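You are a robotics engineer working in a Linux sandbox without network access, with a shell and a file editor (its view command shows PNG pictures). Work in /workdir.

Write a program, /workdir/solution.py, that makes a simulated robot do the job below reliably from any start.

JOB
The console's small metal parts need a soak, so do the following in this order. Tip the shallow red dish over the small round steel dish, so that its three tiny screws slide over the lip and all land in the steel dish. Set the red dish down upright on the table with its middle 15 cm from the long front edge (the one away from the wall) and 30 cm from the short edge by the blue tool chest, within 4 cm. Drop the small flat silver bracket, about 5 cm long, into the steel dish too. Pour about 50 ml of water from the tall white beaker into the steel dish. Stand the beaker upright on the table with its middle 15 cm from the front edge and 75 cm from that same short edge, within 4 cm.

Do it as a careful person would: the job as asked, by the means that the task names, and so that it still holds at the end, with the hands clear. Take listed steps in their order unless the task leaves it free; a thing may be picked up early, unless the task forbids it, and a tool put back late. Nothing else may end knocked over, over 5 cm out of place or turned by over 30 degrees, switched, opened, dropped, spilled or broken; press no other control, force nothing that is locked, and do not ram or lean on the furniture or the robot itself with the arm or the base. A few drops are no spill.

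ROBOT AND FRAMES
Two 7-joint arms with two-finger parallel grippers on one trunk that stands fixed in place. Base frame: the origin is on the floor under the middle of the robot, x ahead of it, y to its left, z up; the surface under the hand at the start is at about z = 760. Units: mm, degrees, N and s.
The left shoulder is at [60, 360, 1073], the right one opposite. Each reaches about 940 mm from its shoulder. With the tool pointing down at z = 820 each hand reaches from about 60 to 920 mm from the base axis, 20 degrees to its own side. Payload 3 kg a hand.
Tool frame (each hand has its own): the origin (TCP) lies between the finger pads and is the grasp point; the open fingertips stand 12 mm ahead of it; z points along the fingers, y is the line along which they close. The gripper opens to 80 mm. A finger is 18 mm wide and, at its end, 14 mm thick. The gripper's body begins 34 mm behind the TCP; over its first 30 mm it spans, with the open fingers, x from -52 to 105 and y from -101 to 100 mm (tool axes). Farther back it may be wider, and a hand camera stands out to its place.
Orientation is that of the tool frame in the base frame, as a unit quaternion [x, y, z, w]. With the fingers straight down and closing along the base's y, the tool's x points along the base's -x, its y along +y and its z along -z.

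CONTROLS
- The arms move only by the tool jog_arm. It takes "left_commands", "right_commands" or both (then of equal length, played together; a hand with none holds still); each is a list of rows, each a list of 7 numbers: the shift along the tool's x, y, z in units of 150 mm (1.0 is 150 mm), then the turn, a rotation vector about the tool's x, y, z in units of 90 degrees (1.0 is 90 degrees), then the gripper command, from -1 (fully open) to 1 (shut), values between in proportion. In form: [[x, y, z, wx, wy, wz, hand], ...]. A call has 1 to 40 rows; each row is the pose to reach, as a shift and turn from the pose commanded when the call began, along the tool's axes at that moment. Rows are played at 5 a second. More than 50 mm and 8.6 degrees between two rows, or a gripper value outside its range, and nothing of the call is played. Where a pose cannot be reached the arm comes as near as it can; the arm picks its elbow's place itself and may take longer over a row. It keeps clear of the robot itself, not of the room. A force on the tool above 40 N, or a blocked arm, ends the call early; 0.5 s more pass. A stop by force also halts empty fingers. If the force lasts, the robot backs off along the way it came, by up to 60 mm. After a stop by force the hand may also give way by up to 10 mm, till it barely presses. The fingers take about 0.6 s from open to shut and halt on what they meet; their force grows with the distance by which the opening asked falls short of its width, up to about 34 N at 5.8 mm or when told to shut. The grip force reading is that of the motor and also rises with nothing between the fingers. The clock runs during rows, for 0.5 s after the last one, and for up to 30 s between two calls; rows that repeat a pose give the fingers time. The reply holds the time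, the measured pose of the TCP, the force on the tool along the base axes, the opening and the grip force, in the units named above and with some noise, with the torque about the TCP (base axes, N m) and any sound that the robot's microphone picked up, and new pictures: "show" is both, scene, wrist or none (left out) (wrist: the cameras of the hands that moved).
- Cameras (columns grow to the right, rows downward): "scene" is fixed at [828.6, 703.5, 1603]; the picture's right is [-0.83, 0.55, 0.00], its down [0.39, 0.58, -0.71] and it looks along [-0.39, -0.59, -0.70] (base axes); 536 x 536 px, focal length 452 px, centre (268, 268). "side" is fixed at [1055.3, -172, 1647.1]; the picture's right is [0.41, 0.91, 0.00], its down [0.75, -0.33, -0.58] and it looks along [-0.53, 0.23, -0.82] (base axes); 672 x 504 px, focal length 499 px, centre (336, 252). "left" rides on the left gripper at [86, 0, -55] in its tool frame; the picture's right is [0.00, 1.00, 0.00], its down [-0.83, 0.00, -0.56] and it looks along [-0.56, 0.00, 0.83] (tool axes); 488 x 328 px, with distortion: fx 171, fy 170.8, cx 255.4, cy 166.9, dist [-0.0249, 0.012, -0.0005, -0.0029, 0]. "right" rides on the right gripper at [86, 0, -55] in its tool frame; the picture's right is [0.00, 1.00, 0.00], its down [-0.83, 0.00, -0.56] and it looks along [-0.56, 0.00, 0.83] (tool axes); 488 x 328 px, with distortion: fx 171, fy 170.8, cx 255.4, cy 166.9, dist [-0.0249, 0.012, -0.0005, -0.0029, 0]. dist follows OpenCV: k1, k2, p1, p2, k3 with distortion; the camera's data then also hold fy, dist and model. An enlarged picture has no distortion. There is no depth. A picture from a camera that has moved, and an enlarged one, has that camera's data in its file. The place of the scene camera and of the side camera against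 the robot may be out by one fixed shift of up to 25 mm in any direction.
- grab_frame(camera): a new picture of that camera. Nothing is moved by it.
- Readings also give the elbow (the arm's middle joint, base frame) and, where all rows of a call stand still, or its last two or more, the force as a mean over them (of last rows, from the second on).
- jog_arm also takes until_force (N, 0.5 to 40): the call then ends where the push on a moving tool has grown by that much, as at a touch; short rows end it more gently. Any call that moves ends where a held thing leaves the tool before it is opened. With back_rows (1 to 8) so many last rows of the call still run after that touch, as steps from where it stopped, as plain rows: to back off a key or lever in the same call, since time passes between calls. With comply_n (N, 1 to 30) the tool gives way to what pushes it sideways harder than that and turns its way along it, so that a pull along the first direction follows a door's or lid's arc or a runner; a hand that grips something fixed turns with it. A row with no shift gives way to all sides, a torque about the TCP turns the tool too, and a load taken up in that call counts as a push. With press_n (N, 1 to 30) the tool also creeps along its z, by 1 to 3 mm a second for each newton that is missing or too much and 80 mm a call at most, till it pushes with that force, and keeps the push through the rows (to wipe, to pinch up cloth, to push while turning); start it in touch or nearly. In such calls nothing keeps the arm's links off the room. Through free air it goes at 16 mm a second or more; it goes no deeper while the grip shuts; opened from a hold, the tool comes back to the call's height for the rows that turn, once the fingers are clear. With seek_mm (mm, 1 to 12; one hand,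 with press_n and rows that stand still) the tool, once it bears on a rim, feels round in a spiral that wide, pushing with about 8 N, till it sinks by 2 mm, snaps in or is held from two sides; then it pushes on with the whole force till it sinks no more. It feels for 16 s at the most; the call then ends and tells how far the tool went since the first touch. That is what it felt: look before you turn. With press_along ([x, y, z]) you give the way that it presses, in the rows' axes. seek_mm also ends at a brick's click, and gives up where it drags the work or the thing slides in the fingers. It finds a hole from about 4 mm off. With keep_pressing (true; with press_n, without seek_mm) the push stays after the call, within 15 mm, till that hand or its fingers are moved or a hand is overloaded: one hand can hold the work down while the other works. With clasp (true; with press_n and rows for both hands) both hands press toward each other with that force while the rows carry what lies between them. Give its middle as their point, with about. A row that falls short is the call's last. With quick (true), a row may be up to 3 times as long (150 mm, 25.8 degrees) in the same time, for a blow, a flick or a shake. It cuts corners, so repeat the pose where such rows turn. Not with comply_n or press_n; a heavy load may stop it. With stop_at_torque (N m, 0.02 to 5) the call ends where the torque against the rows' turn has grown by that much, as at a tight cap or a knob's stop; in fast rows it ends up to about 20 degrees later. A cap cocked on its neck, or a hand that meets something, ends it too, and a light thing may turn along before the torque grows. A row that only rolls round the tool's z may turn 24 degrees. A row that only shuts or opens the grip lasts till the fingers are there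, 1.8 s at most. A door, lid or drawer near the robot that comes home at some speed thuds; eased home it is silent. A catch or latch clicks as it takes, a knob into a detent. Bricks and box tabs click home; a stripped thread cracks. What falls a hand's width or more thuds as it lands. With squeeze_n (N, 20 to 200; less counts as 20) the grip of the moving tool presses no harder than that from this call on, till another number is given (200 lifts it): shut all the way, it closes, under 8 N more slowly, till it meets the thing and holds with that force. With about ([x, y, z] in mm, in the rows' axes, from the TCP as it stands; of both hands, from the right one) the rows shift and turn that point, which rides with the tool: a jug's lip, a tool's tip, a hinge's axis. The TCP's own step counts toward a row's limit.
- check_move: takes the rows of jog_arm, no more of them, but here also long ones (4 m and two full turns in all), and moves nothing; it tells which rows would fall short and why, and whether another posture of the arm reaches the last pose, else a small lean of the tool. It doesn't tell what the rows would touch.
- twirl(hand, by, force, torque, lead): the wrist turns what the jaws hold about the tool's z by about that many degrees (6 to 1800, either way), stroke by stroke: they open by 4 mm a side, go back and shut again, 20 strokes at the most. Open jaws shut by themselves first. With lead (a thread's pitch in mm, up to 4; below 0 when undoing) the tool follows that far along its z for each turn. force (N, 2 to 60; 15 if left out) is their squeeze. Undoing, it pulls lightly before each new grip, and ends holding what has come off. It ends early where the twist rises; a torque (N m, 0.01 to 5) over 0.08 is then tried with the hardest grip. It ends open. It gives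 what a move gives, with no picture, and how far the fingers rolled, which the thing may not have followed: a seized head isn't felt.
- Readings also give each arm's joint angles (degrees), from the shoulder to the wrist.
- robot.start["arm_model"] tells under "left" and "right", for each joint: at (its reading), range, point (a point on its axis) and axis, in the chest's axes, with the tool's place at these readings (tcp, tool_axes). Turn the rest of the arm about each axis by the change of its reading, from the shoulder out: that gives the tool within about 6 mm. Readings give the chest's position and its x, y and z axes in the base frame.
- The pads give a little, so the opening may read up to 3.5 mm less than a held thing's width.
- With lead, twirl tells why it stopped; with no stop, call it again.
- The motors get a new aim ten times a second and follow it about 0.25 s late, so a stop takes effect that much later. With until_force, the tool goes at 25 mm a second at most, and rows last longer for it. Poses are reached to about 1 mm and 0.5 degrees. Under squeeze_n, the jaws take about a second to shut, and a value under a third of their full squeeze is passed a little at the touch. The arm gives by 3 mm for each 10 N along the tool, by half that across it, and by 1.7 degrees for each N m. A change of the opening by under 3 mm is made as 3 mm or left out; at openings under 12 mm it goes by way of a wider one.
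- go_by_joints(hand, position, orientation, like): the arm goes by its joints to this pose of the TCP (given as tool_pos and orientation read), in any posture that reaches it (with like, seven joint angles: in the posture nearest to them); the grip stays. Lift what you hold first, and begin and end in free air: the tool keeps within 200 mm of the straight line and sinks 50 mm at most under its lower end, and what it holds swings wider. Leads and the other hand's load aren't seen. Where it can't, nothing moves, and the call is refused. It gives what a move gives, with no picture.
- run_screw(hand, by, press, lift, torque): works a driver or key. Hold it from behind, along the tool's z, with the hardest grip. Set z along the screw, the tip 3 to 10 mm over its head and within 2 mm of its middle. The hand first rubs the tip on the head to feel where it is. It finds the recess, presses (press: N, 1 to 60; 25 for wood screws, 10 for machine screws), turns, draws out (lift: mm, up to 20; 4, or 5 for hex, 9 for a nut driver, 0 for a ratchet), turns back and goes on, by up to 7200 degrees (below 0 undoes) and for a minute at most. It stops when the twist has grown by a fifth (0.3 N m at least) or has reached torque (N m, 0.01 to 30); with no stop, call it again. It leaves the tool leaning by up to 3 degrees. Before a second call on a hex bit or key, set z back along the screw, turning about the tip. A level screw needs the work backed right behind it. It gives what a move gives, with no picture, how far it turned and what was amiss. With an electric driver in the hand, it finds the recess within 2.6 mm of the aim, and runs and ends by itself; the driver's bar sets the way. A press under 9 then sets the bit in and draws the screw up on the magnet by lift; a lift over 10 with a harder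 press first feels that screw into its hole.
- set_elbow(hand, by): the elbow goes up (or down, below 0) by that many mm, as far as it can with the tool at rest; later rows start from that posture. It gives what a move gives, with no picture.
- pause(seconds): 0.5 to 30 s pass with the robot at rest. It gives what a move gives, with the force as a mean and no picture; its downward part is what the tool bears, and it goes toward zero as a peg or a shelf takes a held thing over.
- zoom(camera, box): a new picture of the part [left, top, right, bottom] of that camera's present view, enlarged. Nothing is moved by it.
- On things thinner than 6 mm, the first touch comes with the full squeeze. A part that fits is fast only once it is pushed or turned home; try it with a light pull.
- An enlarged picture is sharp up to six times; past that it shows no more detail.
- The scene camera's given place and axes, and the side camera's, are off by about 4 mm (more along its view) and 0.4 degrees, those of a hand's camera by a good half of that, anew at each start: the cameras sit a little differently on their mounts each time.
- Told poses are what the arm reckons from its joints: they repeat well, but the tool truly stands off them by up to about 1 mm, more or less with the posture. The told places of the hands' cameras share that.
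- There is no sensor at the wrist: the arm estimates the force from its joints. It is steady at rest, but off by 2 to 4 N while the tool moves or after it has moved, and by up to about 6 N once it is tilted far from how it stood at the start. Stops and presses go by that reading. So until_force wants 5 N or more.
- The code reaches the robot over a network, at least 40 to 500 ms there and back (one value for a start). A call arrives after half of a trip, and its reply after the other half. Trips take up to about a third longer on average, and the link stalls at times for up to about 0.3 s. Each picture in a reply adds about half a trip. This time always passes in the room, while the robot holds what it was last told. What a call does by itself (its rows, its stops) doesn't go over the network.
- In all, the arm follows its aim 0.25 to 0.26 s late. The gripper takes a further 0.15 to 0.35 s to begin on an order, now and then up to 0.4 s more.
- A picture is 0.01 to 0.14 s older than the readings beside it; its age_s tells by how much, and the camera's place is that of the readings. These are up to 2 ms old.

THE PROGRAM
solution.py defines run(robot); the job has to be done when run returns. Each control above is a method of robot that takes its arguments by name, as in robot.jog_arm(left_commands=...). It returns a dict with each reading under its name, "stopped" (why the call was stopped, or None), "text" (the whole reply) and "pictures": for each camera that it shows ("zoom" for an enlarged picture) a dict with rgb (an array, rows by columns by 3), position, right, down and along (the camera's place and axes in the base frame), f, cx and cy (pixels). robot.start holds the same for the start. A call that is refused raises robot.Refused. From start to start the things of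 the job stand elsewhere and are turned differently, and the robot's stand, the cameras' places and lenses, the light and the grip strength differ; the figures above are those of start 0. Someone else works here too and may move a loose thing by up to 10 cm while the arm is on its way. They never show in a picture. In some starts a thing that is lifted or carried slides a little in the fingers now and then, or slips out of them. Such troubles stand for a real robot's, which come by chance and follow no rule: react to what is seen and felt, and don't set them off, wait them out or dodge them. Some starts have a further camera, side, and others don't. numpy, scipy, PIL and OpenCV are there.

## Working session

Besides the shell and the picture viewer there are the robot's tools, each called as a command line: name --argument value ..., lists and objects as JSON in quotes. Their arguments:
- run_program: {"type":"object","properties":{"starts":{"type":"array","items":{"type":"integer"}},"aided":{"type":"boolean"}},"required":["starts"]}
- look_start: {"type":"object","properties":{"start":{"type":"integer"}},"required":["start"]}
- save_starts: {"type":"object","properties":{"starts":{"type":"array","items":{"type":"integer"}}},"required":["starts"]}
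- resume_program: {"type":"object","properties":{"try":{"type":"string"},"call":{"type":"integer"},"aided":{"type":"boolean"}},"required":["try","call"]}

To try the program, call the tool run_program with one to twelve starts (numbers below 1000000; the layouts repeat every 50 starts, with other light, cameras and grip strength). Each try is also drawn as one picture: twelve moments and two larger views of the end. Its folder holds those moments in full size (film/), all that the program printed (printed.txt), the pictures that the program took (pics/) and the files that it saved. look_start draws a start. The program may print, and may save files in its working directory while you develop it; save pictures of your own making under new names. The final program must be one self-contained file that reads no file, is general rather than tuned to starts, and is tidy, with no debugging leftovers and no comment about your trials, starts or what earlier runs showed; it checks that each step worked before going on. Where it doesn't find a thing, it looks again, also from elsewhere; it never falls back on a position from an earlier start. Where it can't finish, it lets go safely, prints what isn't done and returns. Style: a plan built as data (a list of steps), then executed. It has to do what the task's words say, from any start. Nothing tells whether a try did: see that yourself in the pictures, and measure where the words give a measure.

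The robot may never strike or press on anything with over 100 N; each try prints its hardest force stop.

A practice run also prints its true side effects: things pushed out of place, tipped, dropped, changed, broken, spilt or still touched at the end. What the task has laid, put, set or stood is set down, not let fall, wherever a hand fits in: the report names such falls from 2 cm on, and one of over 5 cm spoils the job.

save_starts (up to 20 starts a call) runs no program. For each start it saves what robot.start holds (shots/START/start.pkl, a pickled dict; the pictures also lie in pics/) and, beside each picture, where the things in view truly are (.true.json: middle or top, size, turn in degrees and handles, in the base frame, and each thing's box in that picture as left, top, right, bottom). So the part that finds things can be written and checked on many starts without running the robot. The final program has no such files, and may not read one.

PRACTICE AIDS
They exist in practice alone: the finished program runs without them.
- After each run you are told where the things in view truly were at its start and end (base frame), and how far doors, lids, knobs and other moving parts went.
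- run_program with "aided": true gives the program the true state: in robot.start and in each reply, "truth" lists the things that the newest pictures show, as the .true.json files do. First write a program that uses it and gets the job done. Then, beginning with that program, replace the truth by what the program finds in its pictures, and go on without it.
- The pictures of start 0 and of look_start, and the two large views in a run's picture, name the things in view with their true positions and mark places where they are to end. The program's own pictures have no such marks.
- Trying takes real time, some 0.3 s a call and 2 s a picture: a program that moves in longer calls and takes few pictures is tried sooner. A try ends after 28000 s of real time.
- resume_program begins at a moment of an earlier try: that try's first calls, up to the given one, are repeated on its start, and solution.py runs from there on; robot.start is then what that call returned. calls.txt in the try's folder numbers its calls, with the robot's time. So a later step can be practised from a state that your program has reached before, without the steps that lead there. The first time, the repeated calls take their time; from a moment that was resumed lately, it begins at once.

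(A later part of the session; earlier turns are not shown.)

run_program --starts '[100,101,102,103,104,105,106,107,108,109,110,111]' --aided true

```text
start 100: the program ran to its end; ended at 329 s after 232 calls; force stops 0; side effects: none; picture: runs/046_start100/film.png
truly, at the start (base frame, mm): screw dish middle [790.0, -140.0, 770.0], turned -90.0 degrees; steel rinse dish middle [513.0, 9.0, 778.0], turned -165.0 degrees; work table middle [830.0, 300.0, 383.0], turned -90.0 degrees; drive bracket middle [640.0, 10.0, 765.0], turned -82.0 degrees; water beaker middle [449.0, 449.0, 825.0], turned -136.0 degrees; alcohol bottle cap middle [624.0, 222.0, 924.0], turned -89.0 degrees; soldering station power key middle [740.0, -222.0, 846.0], slid to -0.0 (shut 0.0, open 2.0); flux bottle nozzle cap middle [630.0, 284.0, 857.0], turned -90.0 degrees; temperature dial middle [782.0, -274.0, 853.0], turned to -120.0 degrees (shut -120.0, open 120.0); isopropyl alcohol bottle middle [624.0, 222.0, 844.0], turned -89.0 degrees; soldering station middle [770.0, -250.0, 802.0], turned -90.0 degrees; flux bottle middle [630.0, 284.0, 803.0], turned -90.0 degrees; soldering iron lead middle [630.0, -256.0, 769.0]; soldering iron middle [757.0, -365.0, 800.0], turned 0.0 degrees; practice board middle [705.0, -95.0, 770.0], turned -90.0 degrees; yellow jumper wire middle [818.0, 327.0, 835.0]
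truly, at the end (base frame, mm): screw dish middle [469.0, -268.0, 770.0], turned -92.0 degrees; steel rinse dish middle [513.0, 9.0, 778.0], turned -165.0 degrees; work table middle [830.0, 300.0, 383.0], turned -90.0 degrees; drive bracket middle [517.0, 5.0, 771.0], turned -59.0 degrees; water beaker middle [467.0, 185.0, 825.0], turned -134.0 degrees; alcohol bottle cap middle [624.0, 222.0, 924.0], turned -89.0 degrees; flux bottle nozzle cap middle [630.0, 284.0, 857.0], turned -90.0 degrees; flux bottle middle [630.0, 284.0, 803.0], turned -90.0 degrees; isopropyl alcohol bottle middle [624.0, 222.0, 844.0], turned -89.0 degrees; brass wool middle [720.0, -460.0, 782.0], slid to -0.0 (shut 0.0, open 12.0)
truly, parts that move: soldering station power key slides from 0 (shut) to 2 (open) mm: -0 at the start, -0 to -0 on the way, -0 at the end; temperature dial turns from -120 (shut) to 120 (open) degrees: -120 at the start, -120 to -120 on the way, -120 at the end; resistor box lid turns from 0 (shut) to 105 (open) degrees: -0 at the start, -0 to -0 on the way, -0 at the end; cooling fan rotor turns from 0 (shut) to 360 (open) degrees: -0 at the start, -0 to -0 on the way, -0 at the end; brass wool slides from 0 (shut) to 12 (open) mm: -0 at the start, -0 to -0 on the way, -0 at the end; fume extractor key slides from 0 (shut) to 2 (open) mm: -0 at the start, -0 to -0 on the way, -0 at the end; near box latch turns from 0 (shut) to 90 (open) degrees: -0 at the start, -0 to -0 on the way, -0 at the end
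Poured: 49 ml have left the beaker.

start 101: the program ran to its end; ended at 272 s after 232 calls; force stops 0; side effects: none; picture: runs/046_start101/film.png
truly, at the start (base frame, mm): screw dish middle [740.0, -140.0, 770.0], turned -90.0 degrees; steel rinse dish middle [416.0, -113.0, 778.0], turned -66.0 degrees; work table middle [780.0, 300.0, 383.0], turned -90.0 degrees; drive bracket middle [537.0, 66.0, 765.0], turned -129.0 degrees; water beaker middle [371.0, 91.0, 825.0], turned 7.0 degrees; alcohol bottle cap middle [574.0, 222.0, 924.0], turned -89.0 degrees; flux bottle nozzle cap middle [580.0, 284.0, 857.0], turned -90.0 degrees; isopropyl alcohol bottle middle [574.0, 222.0, 844.0], turned -89.0 degrees; flux bottle middle [580.0, 284.0, 803.0], turned -90.0 degrees; console front cover middle [630.0, 201.0, 785.0], turned -90.0 degrees; soldering station power key middle [690.0, -222.0, 846.0], slid to -0.0 (shut 0.0, open 2.0); cooling fan rotor middle [725.0, 163.0, 813.0], turned to -0.0 degrees (shut 0.0, open 360.0); temperature dial middle [732.0, -274.0, 853.0], turned to -120.0 degrees (shut -120.0, open 120.0); yellow jumper wire middle [768.0, 327.0, 835.0]; red jumper wire middle [772.0, 316.0, 829.0]; green jumper wire middle [766.0, 313.0, 822.0]
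truly, at the end (base frame, mm): screw dish middle [418.0, -274.0, 770.0], turned -49.0 degrees; steel rinse dish middle [416.0, -113.0, 778.0], turned -66.0 degrees; work table middle [780.0, 300.0, 383.0], turned -90.0 degrees; drive bracket middle [423.0, -106.0, 773.0], turned -135.0 degrees; water beaker middle [418.0, 179.0, 825.0], turned 9.0 degrees; alcohol bottle cap middle [574.0, 222.0, 924.0], turned -89.0 degrees; flux bottle nozzle cap middle [580.0, 284.0, 857.0], turned -90.0 degrees; flux bottle middle [580.0, 284.0, 803.0], turned -90.0 degrees; brass wool middle [670.0, -460.0, 782.0], slid to -0.0 (shut 0.0, open 12.0); isopropyl alcohol bottle middle [574.0, 222.0, 844.0], turned -89.0 degrees; brass wool tip cleaner middle [670.0, -460.0, 774.0], turned -90.0 degrees; soldering iron middle [707.0, -365.0, 800.0], turned 0.0 degrees; resistor bundle middle [657.0, 393.0, 765.0], turned -88.0 degrees
truly, parts that move: soldering station power key slides from 0 (shut) to 2 (open) mm: -0 at the start, -0 to -0 on the way, -0 at the end; cooling fan rotor turns from 0 (shut) to 360 (open) degrees: -0 at the start, -0 to -0 on the way, -0 at the end; temperature dial turns from -120 (shut) to 120 (open) degrees: -120 at the start, -120 to -120 on the way, -120 at the end; brass wool slides from 0 (shut) to 12 (open) mm: -0 at the start, -0 to -0 on the way, -0 at the end; resistor box lid turns from 0 (shut) to 105 (open) degrees: -0 at the start, -0 to -0 on the way, -0 at the end; fume extractor key slides from 0 (shut) to 2 (open) mm: -0 at the start, -0 to -0 on the way, -0 at the end
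Poured: 50 ml have left the beaker.

start 102: the program ran to its end; ended at 298 s after 232 calls; force stops 0; side effects: none; picture: runs/046_start102/film.png
truly, at the start (base frame, mm): screw dish middle [740.0, -140.0, 770.0], turned -90.0 degrees; steel rinse dish middle [439.0, -37.0, 778.0], turned -45.0 degrees; work table middle [780.0, 300.0, 383.0], turned -90.0 degrees; drive bracket middle [631.0, -8.0, 765.0], turned -34.0 degrees; water beaker middle [369.0, 123.0, 825.0], turned -83.0 degrees; alcohol bottle cap middle [574.0, 222.0, 924.0], turned -89.0 degrees; flux bottle nozzle cap middle [580.0, 284.0, 857.0], turned -90.0 degrees; isopropyl alcohol bottle middle [574.0, 222.0, 844.0], turned -89.0 degrees; soldering station power key middle [690.0, -222.0, 846.0], slid to -0.0 (shut 0.0, open 2.0); soldering iron lead middle [580.0, -256.0, 769.0]; flux bottle middle [580.0, 284.0, 803.0], turned -90.0 degrees; temperature dial middle [732.0, -274.0, 853.0], turned to -120.0 degrees (shut -120.0, open 120.0); console front cover middle [630.0, 201.0, 785.0], turned -90.0 degrees; cooling fan rotor middle [725.0, 163.0, 813.0], turned to -0.0 degrees (shut 0.0, open 360.0); soldering iron middle [707.0, -365.0, 800.0], turned 0.0 degrees; soldering station middle [720.0, -250.0, 802.0], turned -90.0 degrees
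truly, at the end (base frame, mm): screw dish middle [418.0, -274.0, 770.0], turned -81.0 degrees; steel rinse dish middle [439.0, -37.0, 778.0], turned -45.0 degrees; work table middle [780.0, 300.0, 383.0], turned -90.0 degrees; drive bracket middle [436.0, -35.0, 769.0], turned -79.0 degrees; water beaker middle [416.0, 179.0, 825.0], turned -97.0 degrees; alcohol bottle cap middle [574.0, 222.0, 924.0], turned -89.0 degrees; flux bottle nozzle cap middle [580.0, 284.0, 857.0], turned -90.0 degrees; flux bottle middle [580.0, 284.0, 803.0], turned -90.0 degrees; brass wool middle [670.0, -460.0, 782.0], slid to -0.0 (shut 0.0, open 12.0); isopropyl alcohol bottle middle [574.0, 222.0, 844.0], turned -89.0 degrees; brass wool tip cleaner middle [670.0, -460.0, 774.0], turned -90.0 degrees; soldering iron middle [707.0, -365.0, 800.0], turned 0.0 degrees; resistor bundle middle [657.0, 393.0, 765.0], turned -88.0 degrees
truly, parts that move: soldering station power key slides from 0 (shut) to 2 (open) mm: -0 at the start, -0 to -0 on the way, -0 at the end; temperature dial turns from -120 (shut) to 120 (open) degrees: -120 at the start, -120 to -120 on the way, -120 at the end; cooling fan rotor turns from 0 (shut) to 360 (open) degrees: -0 at the start, -0 to -0 on the way, -0 at the end; brass wool slides from 0 (shut) to 12 (open) mm: -0 at the start, -0 to -0 on the way, -0 at the end; resistor box lid turns from 0 (shut) to 105 (open) degrees: -0 at the start, -0 to -0 on the way, -0 at the end; fume extractor key slides from 0 (shut) to 2 (open) mm: -0 at the start, -0 to -0 on the way, -0 at the end
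Poured: 48 ml have left the beaker.

start 103: the program ran to its end; ended at 289 s after 238 calls; force stops 0; side effects: none; picture: runs/046_start103/film.png
truly, at the start (base frame, mm): screw dish middle [790.0, -190.0, 770.0], turned -90.0 degrees; steel rinse dish middle [498.0, -122.0, 778.0], turned 6.0 degrees; work table middle [830.0, 250.0, 383.0], turned -90.0 degrees; drive bracket middle [603.0, 24.0, 765.0], turned -162.0 degrees; water beaker middle [430.0, 433.0, 825.0], turned 66.0 degrees; alcohol bottle cap middle [624.0, 172.0, 924.0], turned -88.0 degrees; flux bottle nozzle cap middle [630.0, 234.0, 857.0], turned -90.0 degrees; isopropyl alcohol bottle middle [624.0, 172.0, 844.0], turned -88.0 degrees; flux bottle middle [630.0, 234.0, 803.0], turned -90.0 degrees; console front cover middle [680.0, 151.0, 785.0], turned -90.0 degrees; cooling fan rotor middle [775.0, 113.0, 813.0], turned to -0.0 degrees (shut 0.0, open 360.0); yellow jumper wire middle [818.0, 277.0, 835.0]; red jumper wire middle [821.0, 267.0, 829.0]; green jumper wire middle [816.0, 263.0, 822.0]; black jumper wire middle [824.0, 274.0, 830.0]; soldering station power key middle [740.0, -272.0, 846.0], slid to -0.0 (shut 0.0, open 2.0)
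truly, at the end (base frame, mm): screw dish middle [468.0, -324.0, 770.0], turned -63.0 degrees; steel rinse dish middle [498.0, -122.0, 778.0], turned 6.0 degrees; work table middle [830.0, 250.0, 383.0], turned -90.0 degrees; drive bracket middle [510.0, -119.0, 769.0], turned -164.0 degrees; water beaker middle [465.0, 128.0, 825.0], turned 66.0 degrees; alcohol bottle cap middle [624.0, 172.0, 924.0], turned -88.0 degrees; flux bottle nozzle cap middle [630.0, 234.0, 857.0], turned -90.0 degrees; soldering iron lead middle [630.0, -306.0, 769.0]; brass wool middle [720.0, -510.0, 782.0], slid to -0.0 (shut 0.0, open 12.0)
truly, parts that move: cooling fan rotor turns from 0 (shut) to 360 (open) degrees: -0 at the start, -0 to -0 on the way, -0 at the end; soldering station power key slides from 0 (shut) to 2 (open) mm: -0 at the start, -0 to -0 on the way, -0 at the end; resistor box lid turns from 0 (shut) to 105 (open) degrees: -0 at the start, -0 to -0 on the way, -0 at the end; temperature dial turns from -120 (shut) to 120 (open) degrees: -120 at the start, -120 to -120 on the way, -120 at the end; brass wool slides from 0 (shut) to 12 (open) mm: -0 at the start, -0 to -0 on the way, -0 at the end; fume extractor key slides from 0 (shut) to 2 (open) mm: -0 at the start, -0 to -0 on the way, -0 at the end
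Poured: 52 ml have left the beaker.

start 104: the program ran to its end; ended at 322 s after 231 calls; force stops 0; side effects: none; picture: runs/046_start104/film.png
truly, at the start (base frame, mm): screw dish middle [740.0, -190.0, 770.0], turned -90.0 degrees; steel rinse dish middle [392.0, -146.0, 778.0], turned -146.0 degrees; work table middle [780.0, 250.0, 383.0], turned -90.0 degrees; drive bracket middle [608.0, -58.0, 765.0], turned 51.0 degrees; water beaker middle [396.0, 420.0, 825.0], turned 25.0 degrees; alcohol bottle cap middle [574.0, 172.0, 924.0], turned -88.0 degrees; soldering station power key middle [690.0, -272.0, 846.0], slid to -0.0 (shut 0.0, open 2.0); flux bottle nozzle cap middle [580.0, 234.0, 857.0], turned -90.0 degrees; temperature dial middle [732.0, -324.0, 853.0], turned to -120.0 degrees (shut -120.0, open 120.0); isopropyl alcohol bottle middle [574.0, 172.0, 844.0], turned -88.0 degrees; yellow jumper wire middle [768.0, 277.0, 835.0]; red jumper wire middle [771.0, 267.0, 829.0]; black jumper wire middle [774.0, 274.0, 830.0]; green jumper wire middle [766.0, 263.0, 822.0]; brown jumper wire middle [778.0, 277.0, 828.0]; soldering iron lead middle [580.0, -306.0, 769.0]
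truly, at the end (base frame, mm): screw dish middle [418.0, -318.0, 770.0], turned -138.0 degrees; steel rinse dish middle [392.0, -146.0, 778.0], turned -146.0 degrees; work table middle [780.0, 250.0, 383.0], turned -90.0 degrees; drive bracket middle [385.0, -153.0, 769.0], turned 44.0 degrees; water beaker middle [419.0, 133.0, 825.0], turned 25.0 degrees; alcohol bottle cap middle [574.0, 172.0, 924.0], turned -88.0 degrees; flux bottle nozzle cap middle [580.0, 234.0, 857.0], turned -90.0 degrees; brass wool middle [670.0, -510.0, 782.0], slid to -0.0 (shut 0.0, open 12.0); soldering iron middle [707.0, -415.0, 800.0], turned 0.0 degrees; soldering iron lead middle [580.0, -306.0, 769.0]; brass wool tip cleaner middle [670.0, -510.0, 774.0], turned -90.0 degrees; temperature dial middle [732.0, -324.0, 853.0], turned to -120.0 degrees (shut -120.0, open 120.0); soldering station power key middle [690.0, -272.0, 846.0], slid to -0.0 (shut 0.0, open 2.0); near box latch middle [673.0, 391.0, 778.0], turned to -0.0 degrees (shut 0.0, open 90.0); flux bottle middle [580.0, 234.0, 803.0], turned -90.0 degrees; resistor bundle middle [656.0, 343.0, 765.0], turned -88.0 degrees
truly, parts that move: soldering station power key slides from 0 (shut) to 2 (open) mm: -0 at the start, -0 to -0 on the way, -0 at the end; temperature dial turns from -120 (shut) to 120 (open) degrees: -120 at the start, -120 to -120 on the way, -120 at the end; cooling fan rotor turns from 0 (shut) to 360 (open) degrees: -0 at the start, -0 to -0 on the way, -0 at the end; brass wool slides from 0 (shut) to 12 (open) mm: -0 at the start, -0 to -0 on the way, -0 at the end; near box latch turns from 0 (shut) to 90 (open) degrees: -0 at the start, -0 to -0 on the way, -0 at the end; resistor box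 lid turns from 0 (shut) to 105 (open) degrees: -0 at the start, -0 to -0 on the way, -0 at the end; far box latch turns from 0 (shut) to 90 (open) degrees: -0 at the start, -0 to -0 on the way, -0 at the end; fume extractor key slides from 0 (shut) to 2 (open) mm: -0 at the start, -0 to -0 on the way, -0 at the end
Poured: 50 ml have left the beaker.

start 105: the program ran to its end; ended at 289 s after 232 calls; force stops 0; side effects: none; picture: runs/046_start105/film.png
truly, at the start (base frame, mm): screw dish middle [740.0, -140.0, 770.0], turned -90.0 degrees; steel rinse dish middle [407.0, -46.0, 778.0], turned -42.0 degrees; work table middle [780.0, 300.0, 383.0], turned -90.0 degrees; drive bracket middle [587.0, -22.0, 765.0], turned -77.0 degrees; water beaker middle [415.0, 198.0, 825.0], turned 151.0 degrees; alcohol bottle cap middle [574.0, 222.0, 924.0], turned -88.0 degrees; flux bottle nozzle cap middle [580.0, 284.0, 857.0], turned -90.0 degrees; isopropyl alcohol bottle middle [574.0, 222.0, 844.0], turned -88.0 degrees; cooling fan rotor middle [725.0, 163.0, 813.0], turned to -0.0 degrees (shut 0.0, open 360.0); console front cover middle [630.0, 201.0, 785.0], turned -90.0 degrees; flux bottle middle [580.0, 284.0, 803.0], turned -90.0 degrees; yellow jumper wire middle [768.0, 327.0, 835.0]; red jumper wire middle [771.0, 317.0, 829.0]; green jumper wire middle [766.0, 313.0, 822.0]; black jumper wire middle [774.0, 324.0, 830.0]; blue jumper wire middle [779.0, 320.0, 825.0]
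truly, at the end (base frame, mm): screw dish middle [415.0, -268.0, 770.0], turned -79.0 degrees; steel rinse dish middle [407.0, -46.0, 778.0], turned -42.0 degrees; work table middle [780.0, 300.0, 383.0], turned -90.0 degrees; drive bracket middle [414.0, -35.0, 769.0], turned -42.0 degrees; water beaker middle [418.0, 186.0, 825.0], turned 123.0 degrees; alcohol bottle cap middle [574.0, 222.0, 924.0], turned -88.0 degrees; flux bottle nozzle cap middle [580.0, 284.0, 857.0], turned -90.0 degrees; flux bottle middle [580.0, 284.0, 803.0], turned -90.0 degrees; brass wool middle [670.0, -460.0, 782.0], slid to -0.0 (shut 0.0, open 12.0); isopropyl alcohol bottle middle [574.0, 222.0, 844.0], turned -88.0 degrees; brass wool tip cleaner middle [670.0, -460.0, 774.0], turned -90.0 degrees; soldering iron middle [707.0, -365.0, 800.0], turned 0.0 degrees
truly, parts that move: cooling fan rotor turns from 0 (shut) to 360 (open) degrees: -0 at the start, -0 to -0 on the way, -0 at the end; brass wool slides from 0 (shut) to 12 (open) mm: -0 at the start, -0 to -0 on the way, -0 at the end; resistor box lid turns from 0 (shut) to 105 (open) degrees: -0 at the start, -0 to -0 on the way, -0 at the end; soldering station power key slides from 0 (shut) to 2 (open) mm: -0 at the start, -0 to -0 on the way, -0 at the end; temperature dial turns from -120 (shut) to 120 (open) degrees: -120 at the start, -120 to -120 on the way, -120 at the end; fume extractor key slides from 0 (shut) to 2 (open) mm: -0 at the start, -0 to -0 on the way, -0 at the end
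Poured: 50 ml have left the beaker.

start 106: the program ran to its end; ended at 313 s after 252 calls; force stops 0; side effects: none; picture: runs/046_start106/film.png
truly, at the start (base frame, mm): screw dish middle [740.0, -140.0, 770.0], turned -90.0 degrees; steel rinse dish middle [402.0, 22.0, 778.0], turned -73.0 degrees; work table middle [780.0, 300.0, 383.0], turned -90.0 degrees; drive bracket middle [660.0, -1.0, 765.0], turned 3.0 degrees; water beaker middle [477.0, 453.0, 825.0], turned 105.0 degrees; alcohol bottle cap middle [574.0, 222.0, 924.0], turned -89.0 degrees; flux bottle nozzle cap middle [580.0, 284.0, 857.0], turned -90.0 degrees; isopropyl alcohol bottle middle [574.0, 222.0, 844.0], turned -89.0 degrees; flux bottle middle [580.0, 284.0, 803.0], turned -90.0 degrees; soldering station power key middle [690.0, -222.0, 846.0], slid to -0.0 (shut 0.0, open 2.0); yellow jumper wire middle [768.0, 327.0, 835.0]; temperature dial middle [732.0, -274.0, 853.0], turned to -120.0 degrees (shut -120.0, open 120.0); red jumper wire middle [772.0, 316.0, 829.0]; black jumper wire middle [774.0, 323.0, 830.0]; green jumper wire middle [766.0, 313.0, 822.0]; brown jumper wire middle [778.0, 327.0, 828.0]
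truly, at the end (base frame, mm): screw dish middle [413.0, -275.0, 770.0], turned -100.0 degrees; steel rinse dish middle [402.0, 22.0, 778.0], turned -73.0 degrees; work table middle [780.0, 300.0, 383.0], turned -90.0 degrees; drive bracket middle [413.0, 21.0, 769.0], turned 14.0 degrees; water beaker middle [416.0, 181.0, 825.0], turned 73.0 degrees; alcohol bottle cap middle [574.0, 222.0, 924.0], turned -89.0 degrees; flux bottle nozzle cap middle [580.0, 284.0, 857.0], turned -90.0 degrees; flux bottle middle [580.0, 284.0, 803.0], turned -90.0 degrees; brass wool middle [670.0, -460.0, 782.0], slid to -0.0 (shut 0.0, open 12.0); isopropyl alcohol bottle middle [574.0, 222.0, 844.0], turned -89.0 degrees; near box latch middle [674.0, 441.0, 778.0], turned to -0.0 degrees (shut 0.0, open 90.0); brass wool tip cleaner middle [670.0, -460.0, 774.0], turned -90.0 degrees; soldering iron middle [707.0, -365.0, 800.0], turned 0.0 degrees; resistor bundle middle [657.0, 393.0, 765.0], turned -88.0 degrees; resistor box lid middle [719.0, 385.0, 791.0], turned to -0.0 degrees (shut 0.0, open 105.0)
truly, parts that move: soldering station power key slides from 0 (shut) to 2 (open) mm: -0 at the start, -0 to -0 on the way, -0 at the end; temperature dial turns from -120 (shut) to 120 (open) degrees: -120 at the start, -120 to -120 on the way, -120 at the end; brass wool slides from 0 (shut) to 12 (open) mm: -0 at the start, -0 to -0 on the way, -0 at the end; cooling fan rotor turns from 0 (shut) to 360 (open) degrees: -0 at the start, -0 to -0 on the way, -0 at the end; near box latch turns from 0 (shut) to 90 (open) degrees: -0 at the start, -0 to -0 on the way, -0 at the end; resistor box lid turns from 0 (shut) to 105 (open) degrees: -0 at the start, -0 to -0 on the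 way, -0 at the end; far box latch turns from 0 (shut) to 90 (open) degrees: -0 at the start, -0 to -0 on the way, -0 at the end; fume extractor key slides from 0 (shut) to 2 (open) mm: -0 at the start, -0 to -0 on the way, -0 at the end
Could not drop the bracket into the steel dish yet: the bracket is no longer at its place
Poured: 48 ml have left the beaker.

start 107: the program ran to its end; ended at 303 s after 232 calls; force stops 0; side effects: none; picture: runs/046_start107/film.png
truly, at the start (base frame, mm): screw dish middle [740.0, -90.0, 770.0], turned -90.0 degrees; steel rinse dish middle [445.0, 53.0, 778.0], turned -121.0 degrees; work table middle [780.0, 350.0, 383.0], turned -90.0 degrees; drive bracket middle [586.0, 31.0, 765.0], turned -89.0 degrees; water beaker middle [449.0, 514.0, 825.0], turned 143.0 degrees; alcohol bottle cap middle [574.0, 272.0, 924.0], turned -89.0 degrees; soldering station power key middle [690.0, -172.0, 846.0], slid to -0.0 (shut 0.0, open 2.0); flux bottle nozzle cap middle [580.0, 334.0, 857.0], turned -90.0 degrees; temperature dial middle [732.0, -224.0, 853.0], turned to -120.0 degrees (shut -120.0, open 120.0); isopropyl alcohol bottle middle [574.0, 272.0, 844.0], turned -89.0 degrees; soldering station middle [720.0, -200.0, 802.0], turned -90.0 degrees; flux bottle middle [580.0, 334.0, 803.0], turned -90.0 degrees; practice board middle [655.0, -45.0, 770.0], turned -90.0 degrees; soldering iron lead middle [580.0, -206.0, 769.0]; console front cover middle [630.0, 251.0, 785.0], turned -90.0 degrees; soldering iron middle [707.0, -315.0, 800.0], turned 0.0 degrees
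truly, at the end (base frame, mm): screw dish middle [418.0, -222.0, 770.0], turned -92.0 degrees; steel rinse dish middle [445.0, 53.0, 778.0], turned -121.0 degrees; work table middle [780.0, 350.0, 383.0], turned -90.0 degrees; drive bracket middle [446.0, 51.0, 771.0], turned -89.0 degrees; water beaker middle [418.0, 230.0, 825.0], turned 126.0 degrees; alcohol bottle cap middle [574.0, 272.0, 924.0], turned -89.0 degrees; flux bottle nozzle cap middle [580.0, 334.0, 857.0], turned -90.0 degrees; flux bottle middle [580.0, 334.0, 803.0], turned -90.0 degrees; isopropyl alcohol bottle middle [574.0, 272.0, 844.0], turned -89.0 degrees; near box latch middle [674.0, 491.0, 778.0], turned to -0.0 degrees (shut 0.0, open 90.0); brass wool middle [670.0, -410.0, 782.0], slid to -0.0 (shut 0.0, open 12.0); brass wool tip cleaner middle [670.0, -410.0, 774.0], turned -90.0 degrees; resistor box lid middle [719.0, 435.0, 791.0], turned to -0.0 degrees (shut 0.0, open 105.0); programmer board middle [761.0, 455.0, 814.0], turned 82.0 degrees; soldering iron middle [707.0, -315.0, 800.0], turned 0.0 degrees
truly, parts that move: soldering station power key slides from 0 (shut) to 2 (open) mm: -0 at the start, -0 to -0 on the way, -0 at the end; temperature dial turns from -120 (shut) to 120 (open) degrees: -120 at the start, -120 to -120 on the way, -120 at the end; cooling fan rotor turns from 0 (shut) to 360 (open) degrees: -0 at the start, -0 to -0 on the way, -0 at the end; brass wool slides from 0 (shut) to 12 (open) mm: -0 at the start, -0 to -0 on the way, -0 at the end; near box latch turns from 0 (shut) to 90 (open) degrees: -0 at the start, -0 to -0 on the way, -0 at the end; resistor box lid turns from 0 (shut) to 105 (open) degrees: -0 at the start, -0 to -0 on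 the way, -0 at the end; fume extractor key slides from 0 (shut) to 2 (open) mm: -0 at the start, -0 to -0 on the way, -0 at the end
Poured: 49 ml have left the beaker.

start 108: the program ran to its end; ended at 290 s after 232 calls; force stops 0; side effects: none; picture: runs/046_start108/film.png
truly, at the start (base frame, mm): screw dish middle [740.0, -90.0, 770.0], turned -90.0 degrees; steel rinse dish middle [448.0, -33.0, 778.0], turned -112.0 degrees; work table middle [780.0, 350.0, 383.0], turned -90.0 degrees; drive bracket middle [638.0, 92.0, 765.0], turned 9.0 degrees; water beaker middle [456.0, 430.0, 825.0], turned -92.0 degrees; alcohol bottle cap middle [574.0, 272.0, 924.0], turned -89.0 degrees; soldering station power key middle [690.0, -172.0, 846.0], slid to -0.0 (shut 0.0, open 2.0); temperature dial middle [732.0, -224.0, 853.0], turned to -120.0 degrees (shut -120.0, open 120.0); flux bottle nozzle cap middle [580.0, 334.0, 857.0], turned -90.0 degrees; isopropyl alcohol bottle middle [574.0, 272.0, 844.0], turned -89.0 degrees; soldering station middle [720.0, -200.0, 802.0], turned -90.0 degrees; flux bottle middle [580.0, 334.0, 803.0], turned -90.0 degrees; soldering iron middle [707.0, -315.0, 800.0], turned 0.0 degrees; soldering iron lead middle [580.0, -206.0, 769.0]; console front cover middle [630.0, 251.0, 785.0], turned -90.0 degrees; yellow jumper wire middle [768.0, 377.0, 835.0]
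truly, at the end (base frame, mm): screw dish middle [419.0, -221.0, 770.0], turned -76.0 degrees; steel rinse dish middle [448.0, -33.0, 778.0], turned -112.0 degrees; work table middle [780.0, 350.0, 383.0], turned -90.0 degrees; drive bracket middle [443.0, -16.0, 769.0], turned -1.0 degrees; water beaker middle [421.0, 231.0, 825.0], turned -107.0 degrees; alcohol bottle cap middle [574.0, 272.0, 924.0], turned -89.0 degrees; flux bottle nozzle cap middle [580.0, 334.0, 857.0], turned -90.0 degrees; flux bottle middle [580.0, 334.0, 803.0], turned -90.0 degrees; isopropyl alcohol bottle middle [574.0, 272.0, 844.0], turned -89.0 degrees; brass wool middle [670.0, -410.0, 782.0], slid to -0.0 (shut 0.0, open 12.0); resistor bundle middle [657.0, 443.0, 765.0], turned -88.0 degrees; brass wool tip cleaner middle [670.0, -410.0, 774.0], turned -90.0 degrees; resistor box lid middle [719.0, 435.0, 791.0], turned to -0.0 degrees (shut 0.0, open 105.0); programmer board middle [761.0, 455.0, 814.0], turned 82.0 degrees; soldering iron middle [707.0, -315.0, 800.0], turned 0.0 degrees
truly, parts that move: soldering station power key slides from 0 (shut) to 2 (open) mm: -0 at the start, -0 to -0 on the way, -0 at the end; temperature dial turns from -120 (shut) to 120 (open) degrees: -120 at the start, -120 to -120 on the way, -120 at the end; cooling fan rotor turns from 0 (shut) to 360 (open) degrees: -0 at the start, -0 to -0 on the way, -0 at the end; brass wool slides from 0 (shut) to 12 (open) mm: -0 at the start, -0 to -0 on the way, -0 at the end; resistor box lid turns from 0 (shut) to 105 (open) degrees: -0 at the start, -0 to -0 on the way, -0 at the end; fume extractor key slides from 0 (shut) to 2 (open) mm: -0 at the start, -0 to -0 on the way, -0 at the end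; near box latch turns from 0 (shut) to 90 (open) degrees: -0 at the start, -0 to -0 on the way, -0 at the end
Poured: 50 ml have left the beaker.

start 109: the program ran to its end; ended at 272 s after 232 calls; force stops 0; side effects: none; picture: runs/046_start109/film.png
truly, at the start (base frame, mm): screw dish middle [740.0, -190.0, 770.0], turned -90.0 degrees; steel rinse dish middle [387.0, -135.0, 778.0], turned -5.0 degrees; work table middle [780.0, 250.0, 383.0], turned -90.0 degrees; drive bracket middle [577.0, -21.0, 765.0], turned -159.0 degrees; water beaker middle [323.0, 273.0, 825.0], turned 168.0 degrees; alcohol bottle cap middle [574.0, 172.0, 924.0], turned -88.0 degrees; isopropyl alcohol bottle middle [574.0, 172.0, 844.0], turned -88.0 degrees; flux bottle nozzle cap middle [580.0, 234.0, 857.0], turned -90.0 degrees; soldering station power key middle [690.0, -272.0, 846.0], slid to -0.0 (shut 0.0, open 2.0); console front cover middle [630.0, 151.0, 785.0], turned -90.0 degrees; flux bottle middle [580.0, 234.0, 803.0], turned -90.0 degrees; temperature dial middle [732.0, -324.0, 853.0], turned to -120.0 degrees (shut -120.0, open 120.0); soldering iron middle [707.0, -415.0, 800.0], turned 0.0 degrees; soldering iron lead middle [580.0, -306.0, 769.0]; soldering station middle [720.0, -300.0, 802.0], turned -90.0 degrees; cooling fan rotor middle [725.0, 113.0, 813.0], turned to -0.0 degrees (shut 0.0, open 360.0)
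truly, at the end (base frame, mm): screw dish middle [416.0, -326.0, 770.0], turned -65.0 degrees; steel rinse dish middle [387.0, -135.0, 778.0], turned -6.0 degrees; work table middle [780.0, 250.0, 383.0], turned -90.0 degrees; drive bracket middle [395.0, -133.0, 769.0], turned -163.0 degrees; water beaker middle [420.0, 129.0, 825.0], turned 169.0 degrees; alcohol bottle cap middle [574.0, 172.0, 924.0], turned -88.0 degrees; flux bottle nozzle cap middle [580.0, 234.0, 857.0], turned -90.0 degrees; brass wool middle [670.0, -510.0, 782.0], slid to -0.0 (shut 0.0, open 12.0); soldering iron middle [707.0, -415.0, 800.0], turned 0.0 degrees; soldering iron lead middle [580.0, -306.0, 769.0]; brass wool tip cleaner middle [670.0, -510.0, 774.0], turned -90.0 degrees; temperature dial middle [732.0, -324.0, 853.0], turned to -120.0 degrees (shut -120.0, open 120.0); soldering station power key middle [690.0, -272.0, 846.0], slid to -0.0 (shut 0.0, open 2.0); flux bottle middle [580.0, 234.0, 803.0], turned -90.0 degrees
truly, parts that move: soldering station power key slides from 0 (shut) to 2 (open) mm: -0 at the start, -0 to -0 on the way, -0 at the end; temperature dial turns from -120 (shut) to 120 (open) degrees: -120 at the start, -120 to -120 on the way, -120 at the end; cooling fan rotor turns from 0 (shut) to 360 (open) degrees: -0 at the start, -0 to -0 on the way, -0 at the end; brass wool slides from 0 (shut) to 12 (open) mm: -0 at the start, -0 to -0 on the way, -0 at the end; resistor box lid turns from 0 (shut) to 105 (open) degrees: -0 at the start, -0 to -0 on the way, -0 at the end; fume extractor key slides from 0 (shut) to 2 (open) mm: -0 at the start, -0 to -0 on the way, -0 at the end
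Poured: 50 ml have left the beaker.

start 110: the program ran to its end; ended at 353 s after 256 calls; force stops 0; side effects: none; picture: runs/046_start110/film.png
truly, at the start (base frame, mm): screw dish middle [790.0, -190.0, 770.0], turned -90.0 degrees; steel rinse dish middle [540.0, -52.0, 778.0], turned -32.0 degrees; work table middle [830.0, 250.0, 383.0], turned -90.0 degrees; drive bracket middle [650.0, -53.0, 765.0], turned -166.0 degrees; water beaker middle [381.0, 134.0, 825.0], turned 112.0 degrees; alcohol bottle cap middle [624.0, 172.0, 924.0], turned -89.0 degrees; flux bottle nozzle cap middle [630.0, 234.0, 857.0], turned -90.0 degrees; isopropyl alcohol bottle middle [624.0, 172.0, 844.0], turned -89.0 degrees; soldering station power key middle [740.0, -272.0, 846.0], slid to -0.0 (shut 0.0, open 2.0); soldering iron lead middle [630.0, -306.0, 769.0]; flux bottle middle [630.0, 234.0, 803.0], turned -90.0 degrees; temperature dial middle [782.0, -324.0, 853.0], turned to -120.0 degrees (shut -120.0, open 120.0); yellow jumper wire middle [818.0, 277.0, 835.0]; red jumper wire middle [822.0, 266.0, 829.0]; black jumper wire middle [824.0, 273.0, 830.0]; console front cover middle [680.0, 151.0, 785.0], turned -90.0 degrees
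truly, at the end (base frame, mm): screw dish middle [464.0, -319.0, 770.0], turned -90.0 degrees; steel rinse dish middle [540.0, -52.0, 778.0], turned -32.0 degrees; work table middle [830.0, 250.0, 383.0], turned -90.0 degrees; drive bracket middle [531.0, -53.0, 769.0], turned -180.0 degrees; water beaker middle [465.0, 133.0, 825.0], turned 113.0 degrees; alcohol bottle cap middle [624.0, 172.0, 924.0], turned -89.0 degrees; flux bottle nozzle cap middle [630.0, 234.0, 857.0], turned -90.0 degrees; soldering iron lead middle [630.0, -306.0, 769.0]; brass wool middle [720.0, -510.0, 782.0], slid to -0.0 (shut 0.0, open 12.0)
truly, parts that move: soldering station power key slides from 0 (shut) to 2 (open) mm: -0 at the start, -0 to -0 on the way, -0 at the end; temperature dial turns from -120 (shut) to 120 (open) degrees: -120 at the start, -120 to -120 on the way, -120 at the end; cooling fan rotor turns from 0 (shut) to 360 (open) degrees: -0 at the start, -0 to -0 on the way, -0 at the end; resistor box lid turns from 0 (shut) to 105 (open) degrees: -0 at the start, -0 to -0 on the way, -0 at the end; brass wool slides from 0 (shut) to 12 (open) mm: -0 at the start, -0 to -0 on the way, -0 at the end; fume extractor key slides from 0 (shut) to 2 (open) mm: -0 at the start, -0 to -0 on the way, -0 at the end
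Not done in full: some of the screws do not show in the steel dish.
Could not drop the bracket into the steel dish yet: the bracket left the fingers
Poured: 50 ml have left the beaker.

start 111: the program ran to its end; ended at 399 s after 231 calls; force stops 0; side effects: none; picture: runs/046_start111/film.png
truly, at the start (base frame, mm): screw dish middle [740.0, -90.0, 770.0], turned -90.0 degrees; steel rinse dish middle [386.0, -33.0, 778.0], turned 169.0 degrees; work table middle [780.0, 350.0, 383.0], turned -90.0 degrees; drive bracket middle [619.0, 50.0, 765.0], turned 59.0 degrees; water beaker middle [453.0, 351.0, 825.0], turned -109.0 degrees; alcohol bottle cap middle [574.0, 272.0, 924.0], turned -89.0 degrees; temperature dial middle [732.0, -224.0, 853.0], turned to -120.0 degrees (shut -120.0, open 120.0); soldering station power key middle [690.0, -172.0, 846.0], slid to -0.0 (shut 0.0, open 2.0); flux bottle nozzle cap middle [580.0, 334.0, 857.0], turned -90.0 degrees; isopropyl alcohol bottle middle [574.0, 272.0, 844.0], turned -89.0 degrees; soldering station middle [720.0, -200.0, 802.0], turned -90.0 degrees; yellow jumper wire middle [768.0, 377.0, 835.0]; flux bottle middle [580.0, 334.0, 803.0], turned -90.0 degrees; red jumper wire middle [772.0, 366.0, 829.0]; black jumper wire middle [774.0, 373.0, 830.0]; green jumper wire middle [766.0, 363.0, 822.0]
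truly, at the end (base frame, mm): screw dish middle [418.0, -224.0, 770.0], turned -77.0 degrees; steel rinse dish middle [386.0, -33.0, 778.0], turned 169.0 degrees; work table middle [780.0, 350.0, 383.0], turned -90.0 degrees; drive bracket middle [382.0, -39.0, 769.0], turned 60.0 degrees; water beaker middle [421.0, 229.0, 825.0], turned -138.0 degrees; alcohol bottle cap middle [574.0, 272.0, 924.0], turned -89.0 degrees; flux bottle nozzle cap middle [580.0, 334.0, 857.0], turned -90.0 degrees; flux bottle middle [580.0, 334.0, 803.0], turned -90.0 degrees; isopropyl alcohol bottle middle [574.0, 272.0, 844.0], turned -89.0 degrees; brass wool middle [670.0, -410.0, 782.0], slid to -0.0 (shut 0.0, open 12.0); resistor bundle middle [657.0, 443.0, 765.0], turned -88.0 degrees; brass wool tip cleaner middle [670.0, -410.0, 774.0], turned -90.0 degrees; resistor box lid middle [719.0, 435.0, 791.0], turned to -0.0 degrees (shut 0.0, open 105.0); programmer board middle [761.0, 455.0, 814.0], turned 82.0 degrees; soldering iron middle [707.0, -315.0, 800.0], turned 0.0 degrees
truly, parts that move: temperature dial turns from -120 (shut) to 120 (open) degrees: -120 at the start, -120 to -120 on the way, -120 at the end; soldering station power key slides from 0 (shut) to 2 (open) mm: -0 at the start, -0 to -0 on the way, -0 at the end; cooling fan rotor turns from 0 (shut) to 360 (open) degrees: -0 at the start, -0 to -0 on the way, -0 at the end; brass wool slides from 0 (shut) to 12 (open) mm: -0 at the start, -0 to -0 on the way, -0 at the end; resistor box lid turns from 0 (shut) to 105 (open) degrees: -0 at the start, -0 to -0 on the way, -0 at the end; near box latch turns from 0 (shut) to 90 (open) degrees: -0 at the start, -0 to -0 on the way, -0 at the end
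Poured: 52 ml have left the beaker.
```

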